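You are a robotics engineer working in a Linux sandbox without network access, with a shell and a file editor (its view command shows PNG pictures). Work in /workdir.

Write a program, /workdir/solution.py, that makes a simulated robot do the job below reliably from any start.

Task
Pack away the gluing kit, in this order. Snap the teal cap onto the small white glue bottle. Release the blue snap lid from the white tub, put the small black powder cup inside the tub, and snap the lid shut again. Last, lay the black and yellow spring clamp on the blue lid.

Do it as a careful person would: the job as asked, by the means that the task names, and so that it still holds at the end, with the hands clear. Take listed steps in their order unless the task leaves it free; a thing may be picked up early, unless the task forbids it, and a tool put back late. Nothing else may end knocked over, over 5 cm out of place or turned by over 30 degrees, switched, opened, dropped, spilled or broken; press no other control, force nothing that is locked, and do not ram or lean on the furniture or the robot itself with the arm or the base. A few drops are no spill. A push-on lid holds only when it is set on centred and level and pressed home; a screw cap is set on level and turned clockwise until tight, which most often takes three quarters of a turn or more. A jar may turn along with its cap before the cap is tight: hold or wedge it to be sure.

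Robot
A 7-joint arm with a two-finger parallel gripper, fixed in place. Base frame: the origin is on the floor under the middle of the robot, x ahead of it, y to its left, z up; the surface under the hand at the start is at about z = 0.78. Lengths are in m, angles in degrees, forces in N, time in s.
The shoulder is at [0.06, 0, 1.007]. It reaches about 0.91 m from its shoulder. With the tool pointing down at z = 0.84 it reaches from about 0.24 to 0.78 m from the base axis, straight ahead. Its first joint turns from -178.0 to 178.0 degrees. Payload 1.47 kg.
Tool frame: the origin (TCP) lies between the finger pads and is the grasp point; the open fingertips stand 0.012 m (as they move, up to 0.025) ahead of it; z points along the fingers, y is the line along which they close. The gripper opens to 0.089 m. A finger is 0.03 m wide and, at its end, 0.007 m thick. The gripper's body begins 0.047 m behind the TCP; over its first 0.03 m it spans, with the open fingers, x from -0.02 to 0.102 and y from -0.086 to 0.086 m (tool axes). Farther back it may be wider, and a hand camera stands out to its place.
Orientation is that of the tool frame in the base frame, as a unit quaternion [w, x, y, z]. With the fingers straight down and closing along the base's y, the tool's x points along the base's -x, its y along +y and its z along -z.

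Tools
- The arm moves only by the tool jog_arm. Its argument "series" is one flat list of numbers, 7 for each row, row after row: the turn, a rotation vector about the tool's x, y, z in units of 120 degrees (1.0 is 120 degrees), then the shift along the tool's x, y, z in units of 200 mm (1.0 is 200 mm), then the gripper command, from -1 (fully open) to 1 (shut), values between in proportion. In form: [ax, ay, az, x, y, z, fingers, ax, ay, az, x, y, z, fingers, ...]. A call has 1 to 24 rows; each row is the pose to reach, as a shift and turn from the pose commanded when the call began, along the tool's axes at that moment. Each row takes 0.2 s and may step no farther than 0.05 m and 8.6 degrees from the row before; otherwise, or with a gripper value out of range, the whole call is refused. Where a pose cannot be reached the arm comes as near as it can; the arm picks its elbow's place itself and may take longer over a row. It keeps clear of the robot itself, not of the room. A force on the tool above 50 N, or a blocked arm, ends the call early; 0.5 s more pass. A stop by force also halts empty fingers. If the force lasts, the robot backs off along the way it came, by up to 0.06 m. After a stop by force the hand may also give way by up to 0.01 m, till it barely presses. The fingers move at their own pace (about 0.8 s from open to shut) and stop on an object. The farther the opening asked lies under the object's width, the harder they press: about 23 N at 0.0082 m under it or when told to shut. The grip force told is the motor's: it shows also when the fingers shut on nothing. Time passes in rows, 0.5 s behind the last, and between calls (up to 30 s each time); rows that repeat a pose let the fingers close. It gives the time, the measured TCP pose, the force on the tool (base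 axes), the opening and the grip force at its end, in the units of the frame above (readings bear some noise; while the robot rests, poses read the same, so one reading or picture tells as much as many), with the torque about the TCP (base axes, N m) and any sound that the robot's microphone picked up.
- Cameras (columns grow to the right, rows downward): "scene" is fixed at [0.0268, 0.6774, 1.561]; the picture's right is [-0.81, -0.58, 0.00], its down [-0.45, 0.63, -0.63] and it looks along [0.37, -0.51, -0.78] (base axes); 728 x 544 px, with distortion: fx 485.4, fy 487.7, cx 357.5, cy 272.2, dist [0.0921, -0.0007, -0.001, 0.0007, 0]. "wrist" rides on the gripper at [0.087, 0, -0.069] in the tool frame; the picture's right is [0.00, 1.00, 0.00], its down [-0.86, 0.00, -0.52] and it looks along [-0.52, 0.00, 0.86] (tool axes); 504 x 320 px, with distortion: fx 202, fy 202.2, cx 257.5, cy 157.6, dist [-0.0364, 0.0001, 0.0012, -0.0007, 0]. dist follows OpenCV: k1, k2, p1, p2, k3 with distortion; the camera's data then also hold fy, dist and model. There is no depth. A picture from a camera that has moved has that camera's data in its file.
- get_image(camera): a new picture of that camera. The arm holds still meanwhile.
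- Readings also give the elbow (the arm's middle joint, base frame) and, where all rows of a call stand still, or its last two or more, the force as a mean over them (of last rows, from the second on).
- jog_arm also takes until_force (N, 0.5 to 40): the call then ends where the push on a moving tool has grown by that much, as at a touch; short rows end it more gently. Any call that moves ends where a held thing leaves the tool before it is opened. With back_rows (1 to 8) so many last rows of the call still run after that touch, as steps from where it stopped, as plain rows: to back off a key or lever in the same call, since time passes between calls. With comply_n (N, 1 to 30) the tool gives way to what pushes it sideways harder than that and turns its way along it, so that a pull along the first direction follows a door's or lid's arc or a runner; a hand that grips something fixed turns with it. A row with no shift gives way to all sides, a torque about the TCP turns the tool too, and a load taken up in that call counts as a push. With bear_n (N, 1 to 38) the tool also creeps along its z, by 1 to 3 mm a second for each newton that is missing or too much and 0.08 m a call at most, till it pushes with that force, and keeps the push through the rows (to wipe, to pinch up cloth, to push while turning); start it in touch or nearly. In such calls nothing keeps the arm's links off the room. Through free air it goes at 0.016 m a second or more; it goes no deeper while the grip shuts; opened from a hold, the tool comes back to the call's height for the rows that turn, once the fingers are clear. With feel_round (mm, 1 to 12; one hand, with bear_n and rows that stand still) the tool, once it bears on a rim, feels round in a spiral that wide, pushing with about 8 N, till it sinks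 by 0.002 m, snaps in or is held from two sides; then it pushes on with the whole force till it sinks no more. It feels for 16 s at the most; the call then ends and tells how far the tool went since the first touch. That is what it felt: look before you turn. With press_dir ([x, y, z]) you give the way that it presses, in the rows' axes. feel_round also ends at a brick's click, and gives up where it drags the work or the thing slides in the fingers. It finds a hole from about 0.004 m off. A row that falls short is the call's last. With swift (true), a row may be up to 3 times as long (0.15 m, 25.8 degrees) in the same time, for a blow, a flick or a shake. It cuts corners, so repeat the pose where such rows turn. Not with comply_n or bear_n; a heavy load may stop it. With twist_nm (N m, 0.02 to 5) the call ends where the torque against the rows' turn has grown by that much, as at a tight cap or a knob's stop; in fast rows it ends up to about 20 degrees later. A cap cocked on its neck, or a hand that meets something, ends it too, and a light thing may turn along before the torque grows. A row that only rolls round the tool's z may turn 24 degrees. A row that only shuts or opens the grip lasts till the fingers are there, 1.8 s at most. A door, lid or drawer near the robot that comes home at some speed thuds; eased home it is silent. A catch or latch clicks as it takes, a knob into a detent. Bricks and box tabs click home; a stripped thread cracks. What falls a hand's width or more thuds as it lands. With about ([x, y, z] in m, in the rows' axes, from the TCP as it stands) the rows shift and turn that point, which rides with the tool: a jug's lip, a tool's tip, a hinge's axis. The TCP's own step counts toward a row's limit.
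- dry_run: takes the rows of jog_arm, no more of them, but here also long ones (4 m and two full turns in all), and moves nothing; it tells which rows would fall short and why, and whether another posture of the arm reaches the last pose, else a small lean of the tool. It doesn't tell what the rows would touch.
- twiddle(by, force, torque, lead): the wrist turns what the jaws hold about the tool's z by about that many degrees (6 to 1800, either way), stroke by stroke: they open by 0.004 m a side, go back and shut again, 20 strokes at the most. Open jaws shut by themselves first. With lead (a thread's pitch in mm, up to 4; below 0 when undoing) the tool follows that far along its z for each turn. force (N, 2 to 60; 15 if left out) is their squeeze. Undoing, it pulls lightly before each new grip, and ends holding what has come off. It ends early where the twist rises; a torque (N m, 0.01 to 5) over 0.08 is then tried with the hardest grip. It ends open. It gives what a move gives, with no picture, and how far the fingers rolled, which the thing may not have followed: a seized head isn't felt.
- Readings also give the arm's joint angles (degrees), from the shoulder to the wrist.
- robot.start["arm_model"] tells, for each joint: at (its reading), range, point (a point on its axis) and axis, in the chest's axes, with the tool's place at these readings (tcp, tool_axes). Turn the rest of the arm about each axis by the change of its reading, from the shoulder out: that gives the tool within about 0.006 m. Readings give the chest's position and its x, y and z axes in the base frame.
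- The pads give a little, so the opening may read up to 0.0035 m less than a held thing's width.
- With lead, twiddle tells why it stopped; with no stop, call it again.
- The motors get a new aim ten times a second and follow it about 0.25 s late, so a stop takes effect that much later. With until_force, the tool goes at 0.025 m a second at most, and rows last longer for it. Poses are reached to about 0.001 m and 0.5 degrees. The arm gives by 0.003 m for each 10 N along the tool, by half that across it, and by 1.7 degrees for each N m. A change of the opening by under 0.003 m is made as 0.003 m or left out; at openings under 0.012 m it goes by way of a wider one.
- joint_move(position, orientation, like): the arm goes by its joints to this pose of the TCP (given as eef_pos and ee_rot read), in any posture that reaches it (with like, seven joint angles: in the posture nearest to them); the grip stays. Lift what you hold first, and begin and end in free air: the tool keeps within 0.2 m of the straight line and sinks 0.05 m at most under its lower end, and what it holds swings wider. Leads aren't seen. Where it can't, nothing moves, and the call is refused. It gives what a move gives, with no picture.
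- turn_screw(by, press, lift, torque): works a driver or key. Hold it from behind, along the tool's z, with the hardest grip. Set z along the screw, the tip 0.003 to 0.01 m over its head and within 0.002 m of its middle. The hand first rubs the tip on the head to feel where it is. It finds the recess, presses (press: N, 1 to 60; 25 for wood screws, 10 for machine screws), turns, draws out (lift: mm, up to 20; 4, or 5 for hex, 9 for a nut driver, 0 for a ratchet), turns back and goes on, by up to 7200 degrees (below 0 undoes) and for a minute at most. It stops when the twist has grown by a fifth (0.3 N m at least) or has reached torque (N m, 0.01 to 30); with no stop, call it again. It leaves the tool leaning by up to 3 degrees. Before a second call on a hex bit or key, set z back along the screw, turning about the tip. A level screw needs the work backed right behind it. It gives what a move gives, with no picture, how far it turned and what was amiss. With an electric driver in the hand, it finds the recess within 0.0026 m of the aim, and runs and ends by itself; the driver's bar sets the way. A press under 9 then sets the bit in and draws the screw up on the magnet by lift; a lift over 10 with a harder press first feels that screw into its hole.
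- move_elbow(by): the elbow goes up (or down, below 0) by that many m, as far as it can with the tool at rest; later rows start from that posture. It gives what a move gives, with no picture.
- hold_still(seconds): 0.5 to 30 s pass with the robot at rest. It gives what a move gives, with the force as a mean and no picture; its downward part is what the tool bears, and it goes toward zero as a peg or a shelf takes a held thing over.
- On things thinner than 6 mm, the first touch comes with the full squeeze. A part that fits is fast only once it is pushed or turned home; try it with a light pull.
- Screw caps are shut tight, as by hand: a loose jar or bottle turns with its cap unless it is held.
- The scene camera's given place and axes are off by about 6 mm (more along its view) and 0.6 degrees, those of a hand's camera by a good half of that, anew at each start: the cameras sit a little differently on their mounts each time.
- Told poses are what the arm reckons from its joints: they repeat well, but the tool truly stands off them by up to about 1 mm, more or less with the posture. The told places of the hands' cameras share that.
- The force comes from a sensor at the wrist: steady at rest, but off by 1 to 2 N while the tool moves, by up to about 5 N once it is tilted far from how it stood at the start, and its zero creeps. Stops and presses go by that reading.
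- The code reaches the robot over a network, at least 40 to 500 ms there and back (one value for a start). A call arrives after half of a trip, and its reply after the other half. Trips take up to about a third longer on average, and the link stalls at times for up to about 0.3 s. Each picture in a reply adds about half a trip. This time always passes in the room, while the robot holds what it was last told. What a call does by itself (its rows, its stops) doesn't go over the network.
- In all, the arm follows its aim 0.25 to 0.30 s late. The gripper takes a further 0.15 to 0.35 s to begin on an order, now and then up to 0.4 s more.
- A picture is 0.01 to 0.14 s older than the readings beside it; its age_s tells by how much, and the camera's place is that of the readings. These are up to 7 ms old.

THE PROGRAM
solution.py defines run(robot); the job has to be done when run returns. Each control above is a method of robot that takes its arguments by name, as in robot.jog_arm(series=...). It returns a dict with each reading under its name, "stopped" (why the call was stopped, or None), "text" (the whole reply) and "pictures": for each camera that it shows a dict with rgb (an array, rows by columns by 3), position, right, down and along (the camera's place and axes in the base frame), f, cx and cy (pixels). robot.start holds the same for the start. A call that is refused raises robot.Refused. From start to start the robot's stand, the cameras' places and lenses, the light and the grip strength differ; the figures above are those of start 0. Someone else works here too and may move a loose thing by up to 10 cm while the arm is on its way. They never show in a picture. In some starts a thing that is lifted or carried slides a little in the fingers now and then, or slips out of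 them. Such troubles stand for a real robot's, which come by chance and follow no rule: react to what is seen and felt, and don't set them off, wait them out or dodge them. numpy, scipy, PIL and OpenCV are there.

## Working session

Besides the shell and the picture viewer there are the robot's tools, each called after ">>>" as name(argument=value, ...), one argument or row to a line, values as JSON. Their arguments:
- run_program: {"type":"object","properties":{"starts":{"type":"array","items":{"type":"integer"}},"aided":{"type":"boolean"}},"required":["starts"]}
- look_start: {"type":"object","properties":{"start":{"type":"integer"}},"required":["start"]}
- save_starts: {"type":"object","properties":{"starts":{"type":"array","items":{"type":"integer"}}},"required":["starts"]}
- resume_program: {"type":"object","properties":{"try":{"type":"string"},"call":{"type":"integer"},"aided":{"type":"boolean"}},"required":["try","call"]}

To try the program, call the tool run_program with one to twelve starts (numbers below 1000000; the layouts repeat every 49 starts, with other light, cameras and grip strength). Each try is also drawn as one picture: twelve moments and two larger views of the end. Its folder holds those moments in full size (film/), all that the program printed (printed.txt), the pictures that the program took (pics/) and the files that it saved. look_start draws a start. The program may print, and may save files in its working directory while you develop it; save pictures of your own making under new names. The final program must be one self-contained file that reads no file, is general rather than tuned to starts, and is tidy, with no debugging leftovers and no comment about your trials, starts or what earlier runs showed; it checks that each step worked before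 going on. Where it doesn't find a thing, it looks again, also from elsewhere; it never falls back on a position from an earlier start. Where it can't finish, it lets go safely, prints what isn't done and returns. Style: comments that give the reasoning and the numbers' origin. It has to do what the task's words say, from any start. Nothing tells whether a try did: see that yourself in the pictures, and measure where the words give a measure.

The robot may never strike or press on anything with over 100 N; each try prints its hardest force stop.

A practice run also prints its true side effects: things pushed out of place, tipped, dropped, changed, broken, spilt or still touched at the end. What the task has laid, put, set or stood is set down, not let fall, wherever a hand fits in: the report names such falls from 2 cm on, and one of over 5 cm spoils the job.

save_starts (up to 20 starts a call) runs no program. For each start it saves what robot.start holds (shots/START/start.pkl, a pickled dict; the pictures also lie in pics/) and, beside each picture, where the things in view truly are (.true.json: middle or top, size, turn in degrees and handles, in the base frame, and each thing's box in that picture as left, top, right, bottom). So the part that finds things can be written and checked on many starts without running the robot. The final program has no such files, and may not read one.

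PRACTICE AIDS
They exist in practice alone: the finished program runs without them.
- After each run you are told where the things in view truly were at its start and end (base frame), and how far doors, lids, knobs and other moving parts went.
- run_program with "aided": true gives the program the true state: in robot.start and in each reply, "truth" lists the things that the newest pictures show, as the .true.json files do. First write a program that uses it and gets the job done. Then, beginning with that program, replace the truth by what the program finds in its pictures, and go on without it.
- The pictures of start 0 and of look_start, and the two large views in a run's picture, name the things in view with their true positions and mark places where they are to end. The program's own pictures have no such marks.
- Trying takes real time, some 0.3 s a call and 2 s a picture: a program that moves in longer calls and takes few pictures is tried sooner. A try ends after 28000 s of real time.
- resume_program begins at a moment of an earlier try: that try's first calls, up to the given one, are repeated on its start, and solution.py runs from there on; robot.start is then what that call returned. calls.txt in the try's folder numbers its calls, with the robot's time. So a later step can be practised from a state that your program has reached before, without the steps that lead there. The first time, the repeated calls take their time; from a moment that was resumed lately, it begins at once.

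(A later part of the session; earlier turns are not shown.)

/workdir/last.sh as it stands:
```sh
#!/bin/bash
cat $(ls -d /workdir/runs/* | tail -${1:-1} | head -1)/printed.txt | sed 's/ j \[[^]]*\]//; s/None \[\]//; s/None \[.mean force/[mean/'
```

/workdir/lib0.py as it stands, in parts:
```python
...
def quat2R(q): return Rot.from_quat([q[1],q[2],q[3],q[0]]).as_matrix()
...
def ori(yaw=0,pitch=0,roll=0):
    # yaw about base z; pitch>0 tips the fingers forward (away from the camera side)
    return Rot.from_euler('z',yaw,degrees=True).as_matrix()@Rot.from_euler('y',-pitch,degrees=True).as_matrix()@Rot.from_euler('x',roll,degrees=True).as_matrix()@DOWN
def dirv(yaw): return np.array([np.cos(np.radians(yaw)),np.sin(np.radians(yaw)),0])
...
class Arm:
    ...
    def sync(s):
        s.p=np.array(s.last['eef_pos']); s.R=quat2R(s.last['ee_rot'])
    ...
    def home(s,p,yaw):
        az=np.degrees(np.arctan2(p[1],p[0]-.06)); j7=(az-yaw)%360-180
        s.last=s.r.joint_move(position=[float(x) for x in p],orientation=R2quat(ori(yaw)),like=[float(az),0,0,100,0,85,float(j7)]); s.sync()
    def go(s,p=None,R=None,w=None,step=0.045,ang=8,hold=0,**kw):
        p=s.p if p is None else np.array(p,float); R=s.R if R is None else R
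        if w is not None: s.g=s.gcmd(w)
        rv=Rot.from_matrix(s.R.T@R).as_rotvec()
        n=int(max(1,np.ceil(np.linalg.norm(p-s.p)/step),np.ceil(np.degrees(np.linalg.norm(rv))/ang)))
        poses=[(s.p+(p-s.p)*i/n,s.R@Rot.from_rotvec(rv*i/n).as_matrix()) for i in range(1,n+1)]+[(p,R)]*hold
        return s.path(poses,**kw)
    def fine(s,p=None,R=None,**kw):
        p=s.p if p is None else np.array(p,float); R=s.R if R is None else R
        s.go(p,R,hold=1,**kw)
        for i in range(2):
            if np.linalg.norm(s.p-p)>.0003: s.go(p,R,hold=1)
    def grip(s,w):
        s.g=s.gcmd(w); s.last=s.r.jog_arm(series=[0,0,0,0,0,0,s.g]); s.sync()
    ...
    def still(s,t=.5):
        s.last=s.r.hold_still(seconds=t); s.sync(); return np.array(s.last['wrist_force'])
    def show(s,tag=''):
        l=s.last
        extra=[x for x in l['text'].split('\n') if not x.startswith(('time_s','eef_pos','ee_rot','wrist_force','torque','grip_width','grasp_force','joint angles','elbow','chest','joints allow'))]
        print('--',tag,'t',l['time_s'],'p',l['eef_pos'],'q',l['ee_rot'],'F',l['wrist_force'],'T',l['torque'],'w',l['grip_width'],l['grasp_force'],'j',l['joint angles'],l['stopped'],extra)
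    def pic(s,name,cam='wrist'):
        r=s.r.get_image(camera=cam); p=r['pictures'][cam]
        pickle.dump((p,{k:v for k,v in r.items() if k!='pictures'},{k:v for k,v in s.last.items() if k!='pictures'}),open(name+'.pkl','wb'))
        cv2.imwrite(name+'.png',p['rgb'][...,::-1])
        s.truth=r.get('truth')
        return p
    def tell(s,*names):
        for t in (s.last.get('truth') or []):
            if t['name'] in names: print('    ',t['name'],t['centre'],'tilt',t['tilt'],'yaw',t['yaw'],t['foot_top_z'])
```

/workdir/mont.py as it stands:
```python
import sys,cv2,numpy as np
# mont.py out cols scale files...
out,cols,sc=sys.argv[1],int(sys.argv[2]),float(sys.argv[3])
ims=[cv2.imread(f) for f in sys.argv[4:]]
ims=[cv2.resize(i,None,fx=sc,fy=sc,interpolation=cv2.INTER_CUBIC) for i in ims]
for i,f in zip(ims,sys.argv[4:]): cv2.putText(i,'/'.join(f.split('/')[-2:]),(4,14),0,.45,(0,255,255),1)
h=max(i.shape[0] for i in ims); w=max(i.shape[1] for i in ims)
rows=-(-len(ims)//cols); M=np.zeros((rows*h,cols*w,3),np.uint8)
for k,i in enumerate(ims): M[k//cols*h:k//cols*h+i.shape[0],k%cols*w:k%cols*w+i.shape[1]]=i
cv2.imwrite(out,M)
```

>>> run_program(
  starts=[14],
  aided=true,
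)

```text
start 14: the program ran to its end; ended at 42 s after 53 calls; force stops 0; side effects: none; picture: runs/008_start14/film.png
truly, at the start (base frame, m): instant glue bottle middle [0.679, 0.099, 0.823], turned -45.0 degrees; soda tub middle [0.438, 0.226, 0.815], turned -45.0 degrees; small powder cup middle [0.544, 0.333, 0.796], turned -45.0 degrees; spring clamp middle [0.285, 0.495, 0.792], turned -45.0 degrees; tub lid middle [0.438, 0.226, 0.848], turned -45.0 degrees; glue cap middle [0.608, 0.029, 0.794], turned -45.0 degrees
truly, at the end (base frame, m): instant glue bottle middle [0.679, 0.099, 0.823], turned -45.0 degrees; soda tub middle [0.452, 0.239, 0.815], turned -44.0 degrees; small powder cup middle [0.544, 0.333, 0.796], turned -45.0 degrees; spring clamp middle [0.285, 0.495, 0.792], turned -45.0 degrees; tub lid middle [0.452, 0.239, 0.848], turned -44.0 degrees; glue cap middle [0.608, 0.029, 0.794], turned -45.0 degrees; pipe lamp body middle [0.494, 0.508, 0.836], turned -69.0 degrees; teaspoon middle [0.774, 0.188, 0.787], turned 37.0 degrees
ub lid [0.452, 0.239, 0.848] tilt 0 yaw -44.0 [0.843, 0.853]
-- lift t 30.5 p [0.4434, 0.2284, 0.8773] q [0.002, 0.385, 0.923, 0.001] F [0.1, -0.2, 0.1] T [0.03, 0.02, 0.0] w 0.0 21.6 j [32.8, 2.3, -1.9, 130.2, -0.1, 47.3, -103.8] None ['mean force: [0.08, -0.16, -0.03]']
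     soda tub [0.452, 0.239, 0.815] tilt 0 yaw -44.0 [0.78, 0.849]
     tub lid [0.452, 0.239, 0.848] tilt 0 yaw -44.0 [0.843, 0.853]
-- lift t 32.4 p [0.4435, 0.2286, 0.8803] q [0.002, 0.385, 0.923, 0.001] F [-0.1, -0.1, 0.0] T [0.02, 0.0, -0.02] w 0.0 21.9 j [32.8, 2.0, -1.9, 130.0, -0.2, 47.8, -103.8] None ['mean force: [0.03, -0.15, -0.06]']
     soda tub [0.452, 0.239, 0.815] tilt 0 yaw -44.0 [0.78, 0.849]
     tub lid [0.452, 0.239, 0.848] tilt 0 yaw -44.0 [0.843, 0.853]
-- lift t 34.3 p [0.4436, 0.2285, 0.8834] q [0.002, 0.385, 0.923, 0.001] F [-0.1, 0.0, 0.1] T [0.01, -0.01, -0.03] w 0.0 21.6 j [32.8, 1.7, -1.9, 129.8, -0.2, 48.2, -103.8] None ['mean force: [-0.14, 0.03, -0.06]']
     soda tub [0.452, 0.239, 0.815] tilt 0 yaw -44.0 [0.78, 0.849]
     tub lid [0.452, 0.239, 0.848] tilt 0 yaw -44.0 [0.843, 0.853]
-- lift t 36.2 p [0.4434, 0.2285, 0.8862] q [0.002, 0.385, 0.923, 0.001] F [0.0, -0.2, 0.1] T [0.03, 0.0, 0.0] w 0.0 21.0 j [32.7, 1.4, -1.9, 129.6, -0.2, 48.7, -103.8] None ['mean force: [-0.03, -0.09, -0.05]']
     soda tub [0.452, 0.239, 0.815] tilt 0 yaw -44.0 [0.78, 0.849]
     tub lid [0.452, 0.239, 0.848] tilt 0 yaw -44.0 [0.843, 0.853]
-- lift t 38.1 p [0.4435, 0.2287, 0.8892] q [0.002, 0.385, 0.923, 0.001] F [-0.1, 0.1, -0.1] T [-0.01, -0.01, -0.01] w 0.0 21.6 j [32.7, 1.1, -1.9, 129.4, -0.2, 49.3, -103.7] None ['mean force: [-0.16, -0.02, -0.1]']
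     soda tub [0.452, 0.239, 0.815] tilt 0 yaw -44.0 [0.78, 0.849]
     tub lid [0.452, 0.239, 0.848] tilt 0 yaw -44.0 [0.843, 0.853]
-- lift t 40.1 p [0.4431, 0.2284, 0.8924] q [0.002, 0.385, 0.923, 0.001] F [-0.2, 0.1, -0.1] T [-0.03, -0.03, -0.02] w 0.0 21.8 j [32.7, 0.8, -1.9, 129.2, -0.2, 49.8, -103.7] None ['mean force: [-0.09, 0.06, -0.06]']
     soda tub [0.452, 0.239, 0.815] tilt 0 yaw -44.0 [0.78, 0.849]
     tub lid [0.452, 0.239, 0.848] tilt 0 yaw -44.0 [0.843, 0.853]
-- lift t 42.0 p [0.443, 0.2281, 0.8956] q [0.002, 0.385, 0.923, 0.001] F [-0.1, 0.1, -0.1] T [-0.01, -0.03, -0.02] w 0.0 22.0 j [32.7, 0.4, -1.8, 129.0, -0.2, 50.3, -103.7] None ['mean force: [-0.1, 0.06, -0.1]']
     soda tub [0.452, 0.239, 0.815] tilt 0 yaw -44.0 [0.78, 0.849]
     tub lid [0.452, 0.239, 0.848] tilt 0 yaw -44.0 [0.843, 0.853]
```

```bash
cd /workdir; ./last.sh
```

```text
-- stop t 11.2 p [0.4389, 0.2264, 0.8648] q [-0.001, 0.383, 0.924, -0.001] F [0.0, -0.2, 0.5] T [0.03, -0.02, 0.0] w 0.0888 0.0 stopped in row 6: the force on the tool changed by as much as was asked; the commanded pose now lies on the row's line, as far along as the tool got ["stopped in row 6: the force on the tool changed by as much as was asked; the commanded pose now lies on the row's line, as far along as the tool got"]
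-- touch t 12.2 p [0.4389, 0.2264, 0.8648] q [-0.001, 0.383, 0.924, -0.001] F [0.0, -0.4, 0.2] T [0.05, 0.01, 0.0] w 0.0888 0.1 [mean: [-0.11, -0.13, 0.24]']
     soda tub [0.438, 0.226, 0.815] tilt 0 yaw -45.0 [0.78, 0.849]
     tub lid [0.438, 0.226, 0.848] tilt 0 yaw -45.0 [0.843, 0.853]
-- down t 14.2 p [0.4391, 0.2265, 0.8647] q [-0.001, 0.383, 0.924, -0.001] F [0.5, 0.0, 2.4] T [0.02, 0.01, 0.01] w 0.0888 0.6 [mean: [0.15, -0.11, 2.28]']
     soda tub [0.438, 0.226, 0.815] tilt 0 yaw -45.0 [0.78, 0.849]
     tub lid [0.438, 0.226, 0.848] tilt 0 yaw -45.0 [0.843, 0.853]
-- down t 16.1 p [0.439, 0.2264, 0.8645] q [-0.001, 0.383, 0.924, 0.0] F [-0.6, 0.5, 5.9] T [-0.03, 0.02, -0.01] w 0.0892 0.1 [mean: [-0.45, 0.46, 5.86]']
     soda tub [0.438, 0.226, 0.815] tilt 0 yaw -45.0 [0.78, 0.849]
     tub lid [0.438, 0.226, 0.848] tilt 0 yaw -45.0 [0.843, 0.853]
-- down t 18.0 p [0.4393, 0.2266, 0.8643] q [-0.001, 0.384, 0.923, -0.001] F [-2.2, -1.3, 8.6] T [-0.05, 0.04, 0.0] w 0.0892 0.5 [mean: [-2.09, -1.39, 8.59]']
     soda tub [0.439, 0.227, 0.815] tilt 0 yaw -45.0 [0.78, 0.849]
     tub lid [0.439, 0.227, 0.848] tilt 0 yaw -45.0 [0.843, 0.853]
-- down t 19.9 p [0.4392, 0.2266, 0.8643] q [0.0, 0.384, 0.923, -0.001] F [-0.6, -1.1, 9.7] T [-0.07, 0.07, 0.01] w 0.0892 0.0 [mean: [-0.59, -1.12, 9.63]']
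     soda tub [0.439, 0.227, 0.815] tilt 0 yaw -45.0 [0.78, 0.849]
     tub lid [0.439, 0.227, 0.848] tilt 0 yaw -45.0 [0.843, 0.853]
-- down t 21.8 p [0.4395, 0.2267, 0.8643] q [0.0, 0.384, 0.923, -0.001] F [-1.8, -1.8, 13.3] T [-0.12, 0.13, 0.0] w 0.0892 0.2 [mean: [-1.8, -1.79, 13.32]']
     soda tub [0.439, 0.227, 0.815] tilt 0 yaw -45.0 [0.78, 0.849]
     tub lid [0.439, 0.227, 0.848] tilt 0 yaw -45.0 [0.843, 0.853]
-- down t 23.8 p [0.4396, 0.2268, 0.8643] q [0.0, 0.384, 0.923, -0.001] F [-2.8, -2.5, 15.5] T [-0.12, 0.14, 0.01] w 0.0892 0.8 [mean: [-2.77, -2.37, 15.49]']
     soda tub [0.439, 0.227, 0.815] tilt 0 yaw -45.0 [0.78, 0.849]
     tub lid [0.439, 0.227, 0.848] tilt 0 yaw -45.0 [0.843, 0.853]
-- grip t 26.6 p [0.4422, 0.2274, 0.8754] q [-0.001, 0.386, 0.922, 0.002] F [-7.3, -5.8, 34.8] T [-0.38, 0.4, 0.0] w 0.0504 17.3 [mean: [-7.23, -5.81, 33.25]']
-- lift t 28.9 p [0.4433, 0.2283, 0.8772] q [0.002, 0.385, 0.923, 0.001] F [-0.2, -0.3, 0.1] T [0.05, -0.01, 0.0] w 0.0 21.3 [mean: [-0.07, -0.1, 0.44]']
     soda tub [0.452, 0.239, 0.815] tilt 0 yaw -44.0 [0.78, 0.849]
     tub lid [0.452, 0.239, 0.848] tilt 0 yaw -44.0 [0.843, 0.853]
-- lift t 30.5 p [0.4434, 0.2284, 0.8773] q [0.002, 0.385, 0.923, 0.001] F [0.1, -0.2, 0.1] T [0.03, 0.02, 0.0] w 0.0 21.6 [mean: [0.08, -0.16, -0.03]']
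     soda tub [0.452, 0.239, 0.815] tilt 0 yaw -44.0 [0.78, 0.849]
     tub lid [0.452, 0.239, 0.848] tilt 0 yaw -44.0 [0.843, 0.853]
-- lift t 32.4 p [0.4435, 0.2286, 0.8803] q [0.002, 0.385, 0.923, 0.001] F [-0.1, -0.1, 0.0] T [0.02, 0.0, -0.02] w 0.0 21.9 [mean: [0.03, -0.15, -0.06]']
     soda tub [0.452, 0.239, 0.815] tilt 0 yaw -44.0 [0.78, 0.849]
     tub lid [0.452, 0.239, 0.848] tilt 0 yaw -44.0 [0.843, 0.853]
-- lift t 34.3 p [0.4436, 0.2285, 0.8834] q [0.002, 0.385, 0.923, 0.001] F [-0.1, 0.0, 0.1] T [0.01, -0.01, -0.03] w 0.0 21.6 [mean: [-0.14, 0.03, -0.06]']
     soda tub [0.452, 0.239, 0.815] tilt 0 yaw -44.0 [0.78, 0.849]
     tub lid [0.452, 0.239, 0.848] tilt 0 yaw -44.0 [0.843, 0.853]
-- lift t 36.2 p [0.4434, 0.2285, 0.8862] q [0.002, 0.385, 0.923, 0.001] F [0.0, -0.2, 0.1] T [0.03, 0.0, 0.0] w 0.0 21.0 [mean: [-0.03, -0.09, -0.05]']
     soda tub [0.452, 0.239, 0.815] tilt 0 yaw -44.0 [0.78, 0.849]
     tub lid [0.452, 0.239, 0.848] tilt 0 yaw -44.0 [0.843, 0.853]
-- lift t 38.1 p [0.4435, 0.2287, 0.8892] q [0.002, 0.385, 0.923, 0.001] F [-0.1, 0.1, -0.1] T [-0.01, -0.01, -0.01] w 0.0 21.6 [mean: [-0.16, -0.02, -0.1]']
     soda tub [0.452, 0.239, 0.815] tilt 0 yaw -44.0 [0.78, 0.849]
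     tub lid [0.452, 0.239, 0.848] tilt 0 yaw -44.0 [0.843, 0.853]
-- lift t 40.1 p [0.4431, 0.2284, 0.8924] q [0.002, 0.385, 0.923, 0.001] F [-0.2, 0.1, -0.1] T [-0.03, -0.03, -0.02] w 0.0 21.8 [mean: [-0.09, 0.06, -0.06]']
     soda tub [0.452, 0.239, 0.815] tilt 0 yaw -44.0 [0.78, 0.849]
     tub lid [0.452, 0.239, 0.848] tilt 0 yaw -44.0 [0.843, 0.853]
-- lift t 42.0 p [0.443, 0.2281, 0.8956] q [0.002, 0.385, 0.923, 0.001] F [-0.1, 0.1, -0.1] T [-0.01, -0.03, -0.02] w 0.0 22.0 [mean: [-0.1, 0.06, -0.1]']
     soda tub [0.452, 0.239, 0.815] tilt 0 yaw -44.0 [0.78, 0.849]
     tub lid [0.452, 0.239, 0.848] tilt 0 yaw -44.0 [0.843, 0.853]
```

```bash
cd /workdir; cat lib0.py > solution.py; cat >> solution.py <<'E'
def run(robot):
    a=Arm(robot)
    tub=np.array([.4384,.2263,0]); y=-45
    a.home([.42,.2,1.05],y)
    g=tub+dirv(y)*.031
    a.go(g+Z*.9); a.fine(g+Z*.872,ori(y)); a.go(g+Z*.853,step=.004,until_force=3); a.show('down'); a.pic('p0'); a.tell('soda tub','tub lid')
    a.grip(0); a.still(); a.show('grip'); a.pic('p1'); a.tell('soda tub','tub lid')
    for i in range(8):
        a.go(a.p+Z*.002); a.still(); a.show('lift'); a.pic('l%d'%i); a.tell('soda tub','tub lid')
    a.pic('s','scene')
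E
```

```text
(no output)
```

>>> run_program(
  starts=[14],
  aided=true,
)

```text
start 14: the program ran to its end; ended at 30 s after 35 calls; force stops 0; side effects: soda tub/cap is still touched; picture: runs/009_start14/film.png
truly, at the start (base frame, m): instant glue bottle middle [0.679, 0.099, 0.823], turned -45.0 degrees; soda tub middle [0.438, 0.226, 0.815], turned -45.0 degrees; small powder cup middle [0.544, 0.333, 0.796], turned -45.0 degrees; spring clamp middle [0.285, 0.495, 0.792], turned -45.0 degrees; tub lid middle [0.438, 0.226, 0.848], turned -45.0 degrees; glue cap middle [0.608, 0.029, 0.794], turned -45.0 degrees
truly, at the end (base frame, m): instant glue bottle middle [0.679, 0.099, 0.823], turned -45.0 degrees; soda tub middle [0.438, 0.226, 0.83], turned -45.0 degrees; small powder cup middle [0.544, 0.333, 0.796], turned -45.0 degrees; spring clamp middle [0.285, 0.495, 0.792], turned -45.0 degrees; tub lid middle [0.438, 0.226, 0.863], turned -45.0 degrees; glue cap middle [0.608, 0.029, 0.794], turned -45.0 degrees; pipe lamp body middle [0.494, 0.508, 0.836], turned -69.0 degrees; teaspoon middle [0.774, 0.188, 0.787], turned 37.0 degrees; eraser middle [0.884, 0.304, 0.786], turned 25.0 degrees
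45.0 [0.844, 0.854]
-- lift t 17.9 p [0.4602, 0.2039, 0.8559] q [-0.002, 0.384, 0.923, 0.001] F [-0.3, -0.1, -0.4] T [0.0, -0.03, -0.01] w 0.0857 27.3 j [30.9, 5.2, -4.0, 130.5, 1.0, 44.4, -108.7] None ['mean force: [-0.3, -0.08, -0.36]']
     soda tub [0.438, 0.226, 0.817] tilt 0 yaw -45.0 [0.783, 0.852]
     tub lid [0.438, 0.226, 0.851] tilt 0 yaw -45.0 [0.846, 0.856]
-- lift t 19.9 p [0.4602, 0.204, 0.8581] q [-0.002, 0.384, 0.923, 0.001] F [-0.2, 0.0, -0.4] T [-0.01, -0.06, -0.01] w 0.0857 27.6 j [30.9, 5.0, -4.0, 130.4, 0.9, 44.7, -108.6] None ['mean force: [-0.2, -0.08, -0.29]']
     soda tub [0.438, 0.226, 0.819] tilt 0 yaw -45.0 [0.785, 0.854]
     tub lid [0.438, 0.226, 0.853] tilt 0 yaw -45.0 [0.848, 0.858]
-- lift t 21.8 p [0.4602, 0.2041, 0.861] q [-0.002, 0.384, 0.923, 0.001] F [0.0, 0.0, -0.2] T [-0.01, -0.01, 0.0] w 0.0857 27.1 j [30.8, 4.7, -4.0, 130.2, 0.9, 45.2, -108.6] None ['mean force: [-0.14, -0.15, -0.27]']
     soda tub [0.438, 0.226, 0.822] tilt 0 yaw -45.0 [0.788, 0.857]
     tub lid [0.438, 0.226, 0.856] tilt 0 yaw -45.0 [0.851, 0.861]
-- lift t 23.7 p [0.4602, 0.2043, 0.8626] q [-0.002, 0.384, 0.923, 0.001] F [-0.1, -0.3, -0.1] T [0.03, -0.03, -0.02] w 0.0857 27.6 j [30.8, 4.5, -4.0, 130.1, 0.9, 45.5, -108.6] None ['mean force: [-0.18, -0.22, -0.34]']
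     soda tub [0.438, 0.226, 0.824] tilt 0 yaw -45.0 [0.789, 0.859]
     tub lid [0.438, 0.226, 0.858] tilt 0 yaw -45.0 [0.853, 0.862]
-- lift t 25.6 p [0.4601, 0.2042, 0.8647] q [-0.002, 0.384, 0.923, 0.001] F [-0.2, -0.1, -0.4] T [-0.01, -0.05, -0.02] w 0.0857 27.2 j [30.8, 4.3, -4.0, 130.0, 0.8, 45.8, -108.5] None ['mean force: [-0.28, -0.18, -0.37]']
     soda tub [0.438, 0.226, 0.826] tilt 0 yaw -45.0 [0.791, 0.86]
     tub lid [0.438, 0.226, 0.859] tilt 0 yaw -45.0 [0.855, 0.864]
-- lift t 27.6 p [0.4601, 0.204, 0.8665] q [-0.002, 0.384, 0.923, 0.001] F [-0.1, -0.2, -0.4] T [0.01, -0.02, -0.01] w 0.0857 27.5 j [30.8, 4.1, -3.9, 129.9, 0.8, 46.1, -108.5] None ['mean force: [-0.16, 0.02, -0.41]']
     soda tub [0.438, 0.226, 0.828] tilt 0 yaw -45.0 [0.793, 0.862]
     tub lid [0.438, 0.226, 0.861] tilt 0 yaw -45.0 [0.857, 0.866]
-- lift t 29.5 p [0.4603, 0.2042, 0.8681] q [-0.002, 0.384, 0.923, 0.001] F [0.0, -0.2, -0.4] T [0.04, -0.01, -0.01] w 0.0857 26.8 j [30.8, 3.9, -3.9, 129.8, 0.8, 46.4, -108.5] None ['mean force: [-0.05, -0.21, -0.37]']
     soda tub [0.438, 0.226, 0.83] tilt 0 yaw -45.0 [0.795, 0.864]
     tub lid [0.438, 0.226, 0.863] tilt 0 yaw -45.0 [0.858, 0.868]
```

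```bash
cd /workdir; ./last.sh; d=$(ls -d runs/* | tail -1); python3 mont.py pics/a.png 2 1.5 $d/{p0,p1,l7,s}.png
```

```text
-- down t 11.1 p [0.46, 0.2036, 0.8527] q [-0.002, 0.384, 0.923, 0.001] F [-0.2, -0.1, 0.4] T [0.02, -0.02, 0.0] w 0.0888 0.0 
     soda tub [0.438, 0.226, 0.815] tilt 0 yaw -45.0 [0.78, 0.849]
     tub lid [0.438, 0.226, 0.848] tilt 0 yaw -45.0 [0.843, 0.853]
-- grip t 14.1 p [0.4601, 0.2038, 0.8532] q [-0.003, 0.384, 0.923, 0.001] F [-0.4, -0.1, 2.7] T [0.01, 0.02, 0.0] w 0.0857 27.5 [mean: [-0.35, -0.22, 2.89]']
     soda tub [0.438, 0.226, 0.815] tilt 0 yaw -45.0 [0.78, 0.849]
     tub lid [0.438, 0.226, 0.848] tilt 0 yaw -45.0 [0.843, 0.853]
-- lift t 16.0 p [0.4602, 0.2039, 0.8543] q [-0.002, 0.384, 0.923, 0.001] F [-0.1, 0.0, -0.2] T [-0.01, -0.02, 0.0] w 0.0857 27.9 [mean: [-0.05, -0.09, -0.05]']
     soda tub [0.438, 0.226, 0.815] tilt 0 yaw -45.0 [0.781, 0.85]
     tub lid [0.438, 0.226, 0.849] tilt 0 yaw -45.0 [0.844, 0.854]
-- lift t 17.9 p [0.4602, 0.2039, 0.8559] q [-0.002, 0.384, 0.923, 0.001] F [-0.3, -0.1, -0.4] T [0.0, -0.03, -0.01] w 0.0857 27.3 [mean: [-0.3, -0.08, -0.36]']
     soda tub [0.438, 0.226, 0.817] tilt 0 yaw -45.0 [0.783, 0.852]
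     tub lid [0.438, 0.226, 0.851] tilt 0 yaw -45.0 [0.846, 0.856]
-- lift t 19.9 p [0.4602, 0.204, 0.8581] q [-0.002, 0.384, 0.923, 0.001] F [-0.2, 0.0, -0.4] T [-0.01, -0.06, -0.01] w 0.0857 27.6 [mean: [-0.2, -0.08, -0.29]']
     soda tub [0.438, 0.226, 0.819] tilt 0 yaw -45.0 [0.785, 0.854]
     tub lid [0.438, 0.226, 0.853] tilt 0 yaw -45.0 [0.848, 0.858]
-- lift t 21.8 p [0.4602, 0.2041, 0.861] q [-0.002, 0.384, 0.923, 0.001] F [0.0, 0.0, -0.2] T [-0.01, -0.01, 0.0] w 0.0857 27.1 [mean: [-0.14, -0.15, -0.27]']
     soda tub [0.438, 0.226, 0.822] tilt 0 yaw -45.0 [0.788, 0.857]
     tub lid [0.438, 0.226, 0.856] tilt 0 yaw -45.0 [0.851, 0.861]
-- lift t 23.7 p [0.4602, 0.2043, 0.8626] q [-0.002, 0.384, 0.923, 0.001] F [-0.1, -0.3, -0.1] T [0.03, -0.03, -0.02] w 0.0857 27.6 [mean: [-0.18, -0.22, -0.34]']
     soda tub [0.438, 0.226, 0.824] tilt 0 yaw -45.0 [0.789, 0.859]
     tub lid [0.438, 0.226, 0.858] tilt 0 yaw -45.0 [0.853, 0.862]
-- lift t 25.6 p [0.4601, 0.2042, 0.8647] q [-0.002, 0.384, 0.923, 0.001] F [-0.2, -0.1, -0.4] T [-0.01, -0.05, -0.02] w 0.0857 27.2 [mean: [-0.28, -0.18, -0.37]']
     soda tub [0.438, 0.226, 0.826] tilt 0 yaw -45.0 [0.791, 0.86]
     tub lid [0.438, 0.226, 0.859] tilt 0 yaw -45.0 [0.855, 0.864]
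-- lift t 27.6 p [0.4601, 0.204, 0.8665] q [-0.002, 0.384, 0.923, 0.001] F [-0.1, -0.2, -0.4] T [0.01, -0.02, -0.01] w 0.0857 27.5 [mean: [-0.16, 0.02, -0.41]']
     soda tub [0.438, 0.226, 0.828] tilt 0 yaw -45.0 [0.793, 0.862]
     tub lid [0.438, 0.226, 0.861] tilt 0 yaw -45.0 [0.857, 0.866]
-- lift t 29.5 p [0.4603, 0.2042, 0.8681] q [-0.002, 0.384, 0.923, 0.001] F [0.0, -0.2, -0.4] T [0.04, -0.01, -0.01] w 0.0857 26.8 [mean: [-0.05, -0.21, -0.37]']
     soda tub [0.438, 0.226, 0.83] tilt 0 yaw -45.0 [0.795, 0.864]
     tub lid [0.438, 0.226, 0.863] tilt 0 yaw -45.0 [0.858, 0.868]
```

View /workdir/pics/a.png

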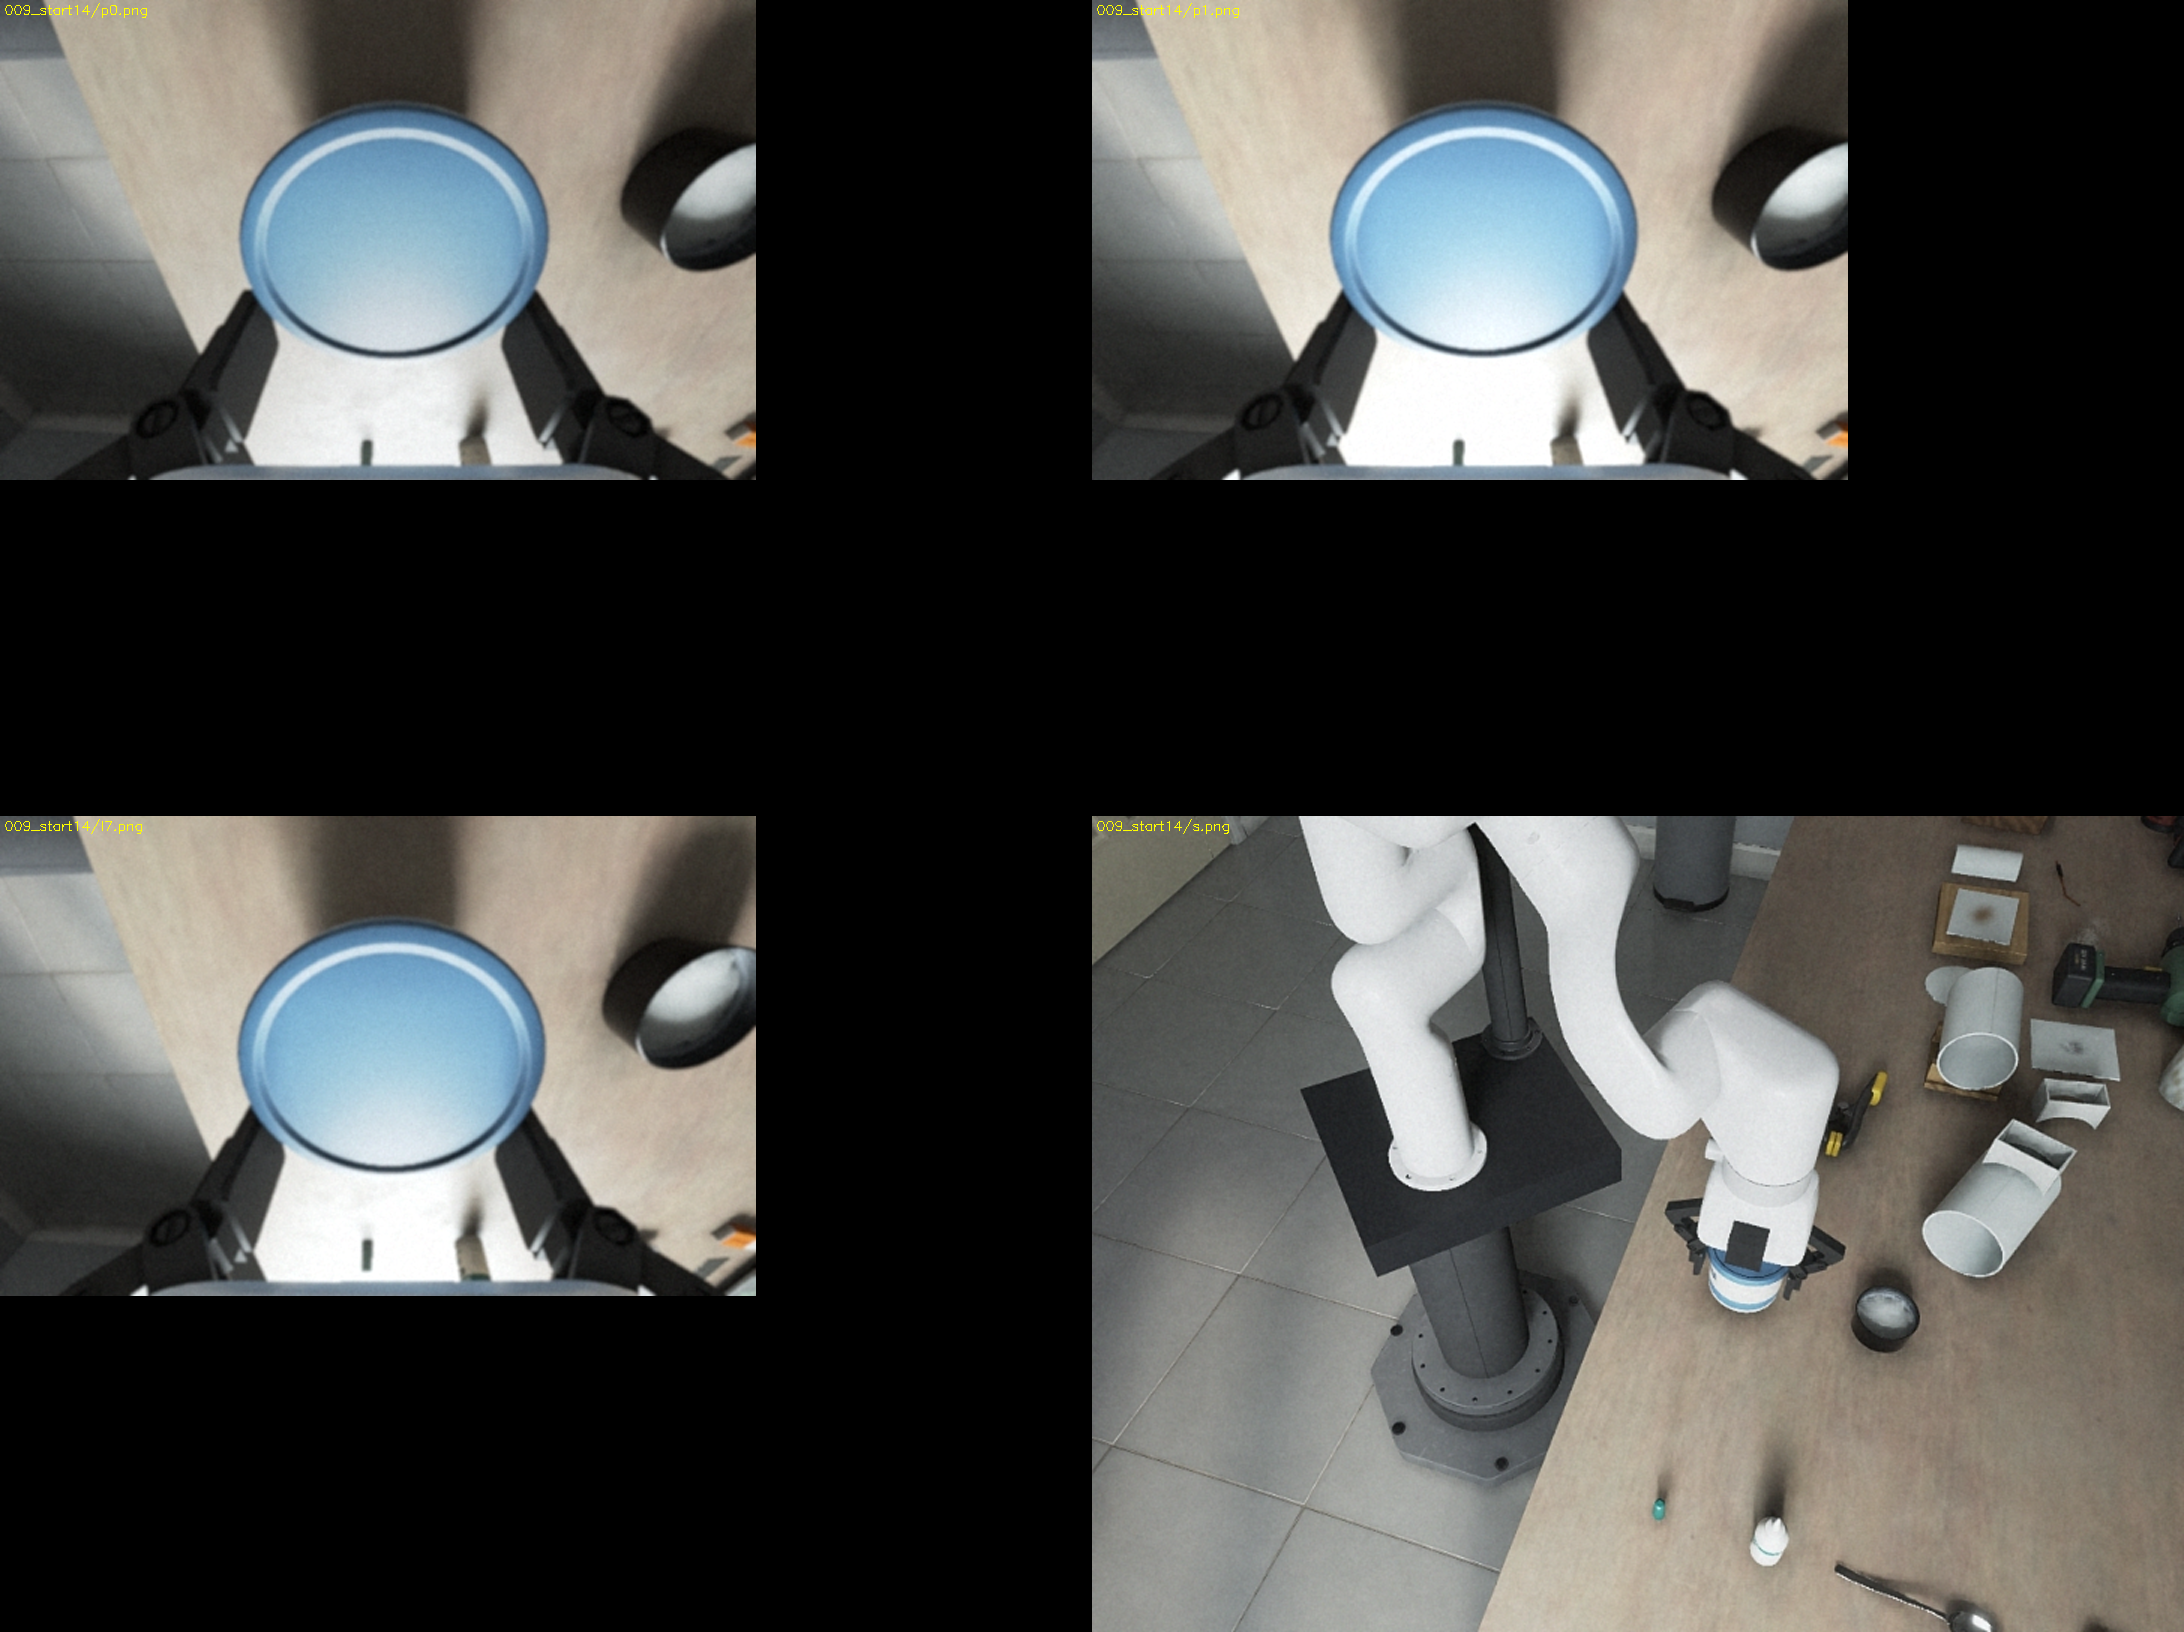

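```bash
cd /workdir; cat runs/009_start14/calls.txt | head -14; cat >> lib0.py <<'E'
def rel(a,rows,**kw):
    # rows: list of (rotvec deg in base axes, shift in base axes), relative to the commanded pose
    ser=[]
    for rv,d in rows: ser+=list(a.R.T@np.array(rv,float)/120)+list(a.R.T@np.array(d,float)/.2)+[a.g]
    if 'about' in kw: kw['about']=[float(x) for x in a.R.T@(np.array(kw['about'])-a.p)]
    a.last=a.r.jog_arm(series=[float(x) for x in ser],**kw); a.sync()
def brief(a,tag=''):
    l=a.last; R=quat2R(l['ee_rot']); tilt=np.degrees(np.arccos(-R[2,2]))
    extra=[x for x in l['text'].split('\n') if not x.startswith(('time_s','eef_pos','ee_rot','wrist_force','torque','grip_width','grasp_force','joint angles','elbow','chest','joints allow','mean force'))]
    T={t['name']:t for t in (l.get('truth') or [])}
    s=' '.join('%s %s t%s'%(n[-3:],T[n]['centre'],T[n]['tilt']) for n in getattr(a,'watch',('soda tub','tub lid')) if n in T)
    print(tag,'p',l['eef_pos'],'tilt %.1f'%tilt,'F',l['wrist_force'],'T',l['torque'],'w',l['grip_width'],l['grasp_force'],'|',s,extra if extra else '')
O=np.zeros(3)
E
cat lib0.py > solution.py; cat >> solution.py <<'E'
def run(robot):
    a=Arm(robot); a.g=1
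    tub=np.array([.4384,.2263,0.848]); y=-45
    rel(a,[(O,O)]*8,bear_n=15); brief(a,'bear')
    for i in range(10):
        rel(a,[(dirv(y)*k*.5,O) for k in (1,2,3,4)],about=tub,bear_n=15); brief(a,'roll')
        if i%3==2: a.pic('r%d'%i)
    a.pic('s','scene')
E
```

```text
1 5.2 s joint_move
2 6.6 s jog_arm
3 7.6 s jog_arm
4 8.6 s jog_arm
5 9.5 s jog_arm
6 11.1 s jog_arm
7 11.1 s get_image
8 13.1 s jog_arm
9 14.1 s hold_still
10 14.2 s get_image
11 15.0 s jog_arm
12 16.0 s hold_still
13 16.1 s get_image
14 16.9 s jog_arm
```

>>> resume_program(
  try="009_start14",
  call=9,
  aided=true,
)

```text
start 14: the program ran to its end; ended at 31 s after 15 calls; force stops 0; side effects: soda tub/cap is still touched; picture: runs/010_start14/film.png
truly, at the start (base frame, m): instant glue bottle middle [0.679, 0.099, 0.823], turned -45.0 degrees; soda tub middle [0.438, 0.226, 0.815], turned -45.0 degrees; small powder cup middle [0.544, 0.333, 0.796], turned -45.0 degrees; spring clamp middle [0.285, 0.495, 0.792], turned -45.0 degrees; tub lid middle [0.438, 0.226, 0.848], turned -45.0 degrees; glue cap middle [0.608, 0.029, 0.794], turned -45.0 degrees
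truly, at the end (base frame, m): instant glue bottle middle [0.679, 0.099, 0.823], turned -45.0 degrees; small powder cup middle [0.544, 0.333, 0.796], turned -45.0 degrees; spring clamp middle [0.285, 0.495, 0.792], turned -45.0 degrees; tub lid middle [0.417, 0.245, 0.851], turned -61.0 degrees; glue cap middle [0.608, 0.029, 0.794], turned -45.0 degrees; pipe lamp body middle [0.494, 0.508, 0.836], turned -69.0 degrees; teaspoon middle [0.774, 0.188, 0.787], turned 37.0 degrees; eraser middle [0.884, 0.304, 0.786], turned 25.0 degrees
bear p [0.462, 0.2048, 0.8531] tilt 0.5 F [-3.4, -2.6, 14.7] T [0.0, 0.28, 0.02] w 0.0857 27.8 | tub [0.44, 0.227, 0.815] t0 lid [0.44, 0.227, 0.848] t0 
roll p [0.4622, 0.2043, 0.8528] tilt 1.5 F [-1.8, -1.0, 14.9] T [-0.21, 0.61, 0.01] w 0.0857 27.5 | tub [0.44, 0.227, 0.815] t1 lid [0.44, 0.227, 0.849] t1 
roll p [0.4621, 0.2031, 0.8527] tilt 3.1 F [-1.8, -2.9, 14.9] T [-0.37, 0.63, 0.08] w 0.0857 27.9 | tub [0.44, 0.227, 0.816] t2 lid [0.44, 0.226, 0.849] t2 
roll p [0.4616, 0.2026, 0.8526] tilt 4.9 F [-2.5, -4.0, 14.4] T [-0.35, 0.68, 0.11] w 0.0857 27.5 | tub [0.44, 0.227, 0.816] t2 lid [0.439, 0.225, 0.85] t3 
roll p [0.4586, 0.203, 0.8431] tilt 7.1 F [0.6, -0.5, 1.2] T [0.08, -0.01, -0.02] w 0.0399 2.8 | tub [0.418, 0.242, 0.815] t0 lid [0.418, 0.242, 0.848] t0 ['stopped in row 4: the held thing left the tool; the commanded pose is now the measured one']
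roll p [0.4606, 0.2056, 0.8195] tilt 8.9 F [0.1, 0.0, 0.3] T [-0.01, 0.02, 0.0] w 0.0 22.8 | tub [0.415, 0.246, 0.815] t0 lid [0.415, 0.246, 0.848] t0 
roll p [0.4662, 0.2086, 0.8111] tilt 10.8 F [-1.7, -2.8, 13.3] T [0.03, 0.53, 0.12] w 0.0 23.0 | tub [0.418, 0.249, 0.816] t2 lid [0.418, 0.247, 0.85] t2 
roll p [0.4675, 0.2093, 0.812] tilt 13.0 F [-1.8, -3.4, 16.6] T [-0.02, 0.68, 0.15] w 0.0 22.6 | tub [0.418, 0.248, 0.816] t3 lid [0.418, 0.247, 0.85] t3 
roll p [0.4681, 0.2094, 0.8132] tilt 14.7 F [-0.8, -3.1, 15.2] T [-0.03, 0.68, 0.14] w 0.0 22.8 | tub [0.417, 0.248, 0.817] t3 lid [0.418, 0.246, 0.85] t3 
roll p [0.4692, 0.2102, 0.8142] tilt 16.6 F [-0.5, -3.6, 15.9] T [-0.02, 0.73, 0.15] w 0.0 22.7 | tub [0.417, 0.248, 0.817] t4 lid [0.417, 0.246, 0.85] t4 
roll p [0.4702, 0.2097, 0.8155] tilt 18.5 F [-0.2, -3.3, 14.8] T [-0.05, 0.73, 0.15] w 0.0 22.8 | tub [0.417, 0.248, 0.817] t5 lid [0.417, 0.245, 0.851] t5
```

```bash
cd /workdir; ./last.sh
```

```text
bear p [0.462, 0.2048, 0.8531] tilt 0.5 F [-3.4, -2.6, 14.7] T [0.0, 0.28, 0.02] w 0.0857 27.8 | tub [0.44, 0.227, 0.815] t0 lid [0.44, 0.227, 0.848] t0 
roll p [0.4622, 0.2043, 0.8528] tilt 1.5 F [-1.8, -1.0, 14.9] T [-0.21, 0.61, 0.01] w 0.0857 27.5 | tub [0.44, 0.227, 0.815] t1 lid [0.44, 0.227, 0.849] t1 
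roll p [0.4621, 0.2031, 0.8527] tilt 3.1 F [-1.8, -2.9, 14.9] T [-0.37, 0.63, 0.08] w 0.0857 27.9 | tub [0.44, 0.227, 0.816] t2 lid [0.44, 0.226, 0.849] t2 
roll p [0.4616, 0.2026, 0.8526] tilt 4.9 F [-2.5, -4.0, 14.4] T [-0.35, 0.68, 0.11] w 0.0857 27.5 | tub [0.44, 0.227, 0.816] t2 lid [0.439, 0.225, 0.85] t3 
roll p [0.4586, 0.203, 0.8431] tilt 7.1 F [0.6, -0.5, 1.2] T [0.08, -0.01, -0.02] w 0.0399 2.8 | tub [0.418, 0.242, 0.815] t0 lid [0.418, 0.242, 0.848] t0 ['stopped in row 4: the held thing left the tool; the commanded pose is now the measured one']
roll p [0.4606, 0.2056, 0.8195] tilt 8.9 F [0.1, 0.0, 0.3] T [-0.01, 0.02, 0.0] w 0.0 22.8 | tub [0.415, 0.246, 0.815] t0 lid [0.415, 0.246, 0.848] t0 
roll p [0.4662, 0.2086, 0.8111] tilt 10.8 F [-1.7, -2.8, 13.3] T [0.03, 0.53, 0.12] w 0.0 23.0 | tub [0.418, 0.249, 0.816] t2 lid [0.418, 0.247, 0.85] t2 
roll p [0.4675, 0.2093, 0.812] tilt 13.0 F [-1.8, -3.4, 16.6] T [-0.02, 0.68, 0.15] w 0.0 22.6 | tub [0.418, 0.248, 0.816] t3 lid [0.418, 0.247, 0.85] t3 
roll p [0.4681, 0.2094, 0.8132] tilt 14.7 F [-0.8, -3.1, 15.2] T [-0.03, 0.68, 0.14] w 0.0 22.8 | tub [0.417, 0.248, 0.817] t3 lid [0.418, 0.246, 0.85] t3 
roll p [0.4692, 0.2102, 0.8142] tilt 16.6 F [-0.5, -3.6, 15.9] T [-0.02, 0.73, 0.15] w 0.0 22.7 | tub [0.417, 0.248, 0.817] t4 lid [0.417, 0.246, 0.85] t4 
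roll p [0.4702, 0.2097, 0.8155] tilt 18.5 F [-0.2, -3.3, 14.8] T [-0.05, 0.73, 0.15] w 0.0 22.8 | tub [0.417, 0.248, 0.817] t5 lid [0.417, 0.245, 0.851] t5 
```

```bash
cd /workdir; cat lib0.py > solution.py; cat >> solution.py <<'E'
def side(yaw,th): return ori(yaw,-(90-th))
def run(robot):
    a=Arm(robot)
    tub=np.array([.4384,.2263,0]); y=-100; d=-dirv(y); th=12
    a.home([.42,.15,1.05],y); a.show()
    R=side(y,th)
    corner=np.array([.015,0,.0145])   # upper tip corner in tool axes at ~80 mm opening
    zc=.843-.002-(.022+.004)*np.tan(np.radians(th))
    C=tub+d*.004+Z*zc
    g=C-R@corner
    a.go(g-d*.08+Z*.12,R); a.show(); a.pic('s0','scene')
    a.go(g-d*.08,R,step=.02); a.show(); a.fine(g-d*.08,R); a.pic('p0'); a.pic('s1','scene')
    a.go(g,R,step=.005,until_force=4); a.fine(g,R); a.show(); a.pic('p1')
    a.grip(0); a.still(); a.pic('p2'); a.pic('s2','scene'); brief(a,'grip')
E
```

```text
(no output)
```

>>> run_program(
  starts=[14],
  aided=true,
)

```text
start 14: the program ran to its end; ended at 22 s after 18 calls; force stops 0; side effects: soda tub is still touched; picture: runs/011_start14/film.png
truly, at the start (base frame, m): instant glue bottle middle [0.679, 0.099, 0.823], turned -45.0 degrees; soda tub middle [0.438, 0.226, 0.815], turned -45.0 degrees; small powder cup middle [0.544, 0.333, 0.796], turned -45.0 degrees; spring clamp middle [0.285, 0.495, 0.792], turned -45.0 degrees; tub lid middle [0.438, 0.226, 0.848], turned -45.0 degrees; glue cap middle [0.608, 0.029, 0.794], turned -45.0 degrees
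truly, at the end (base frame, m): instant glue bottle middle [0.679, 0.099, 0.823], turned -45.0 degrees; soda tub middle [0.439, 0.228, 0.815], turned -45.0 degrees; small powder cup middle [0.544, 0.333, 0.796], turned -45.0 degrees; spring clamp middle [0.285, 0.495, 0.792], turned -45.0 degrees; tub lid middle [0.439, 0.228, 0.848], turned -45.0 degrees; glue cap middle [0.608, 0.029, 0.794], turned -45.0 degrees; pipe lamp body middle [0.494, 0.508, 0.836], turned -69.0 degrees; teaspoon middle [0.774, 0.188, 0.787], turned 37.0 degrees
--  t 4.3 p [0.4195, 0.1502, 1.0499] q [0.0, 0.767, 0.642, 0.0] F [-0.1, -0.5, 0.1] T [0.09, -0.02, -0.01] w 0.0888 0.1 j [33.0, -17.6, -8.9, 121.0, -2.8, 76.4, -54.8] None []
--  t 6.8 p [0.4223, 0.1351, 0.9437] q [-0.406, 0.593, 0.5, 0.484] F [0.8, 0.5, 0.3] T [-0.11, 0.01, 0.14] w 0.0888 0.0 j [70.4, -27.5, -83.5, 150.6, 64.3, 59.5, -139.9] None []
--  t 8.7 p [0.4226, 0.1326, 0.8238] q [-0.404, 0.596, 0.5, 0.481] F [0.6, 0.0, 0.5] T [-0.15, 0.0, 0.11] w 0.0888 0.1 j [101.3, -43.5, -118.6, 146.5, 58.9, 46.7, -154.5] None []
--  t 18.5 p [0.4364, 0.2131, 0.8246] q [-0.404, 0.595, 0.499, 0.484] F [0.4, 0.3, 0.3] T [-0.13, 0.01, 0.1] w 0.0888 0.1 j [112.2, -51.1, -113.5, 144.9, 72.8, 34.3, -161.4] None []
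grip p [0.4362, 0.2131, 0.825] tilt 78.1 F [0.5, 0.1, 0.6] T [-0.13, 0.02, 0.12] w 0.0779 27.4 | tub [0.439, 0.228, 0.815] t0 lid [0.439, 0.228, 0.848] t0
```

```bash
cd /workdir; d=$(ls -d runs/* | tail -1); cat $d/calls.txt | tail -5; python3 mont.py pics/a.png 3 1 $d/{s0,s1,s2,p0,p1,p2}.png
```

```text
14 18.6 s get_image
15 20.5 s jog_arm
16 21.5 s hold_still
17 21.6 s get_image
18 21.7 s get_image
```

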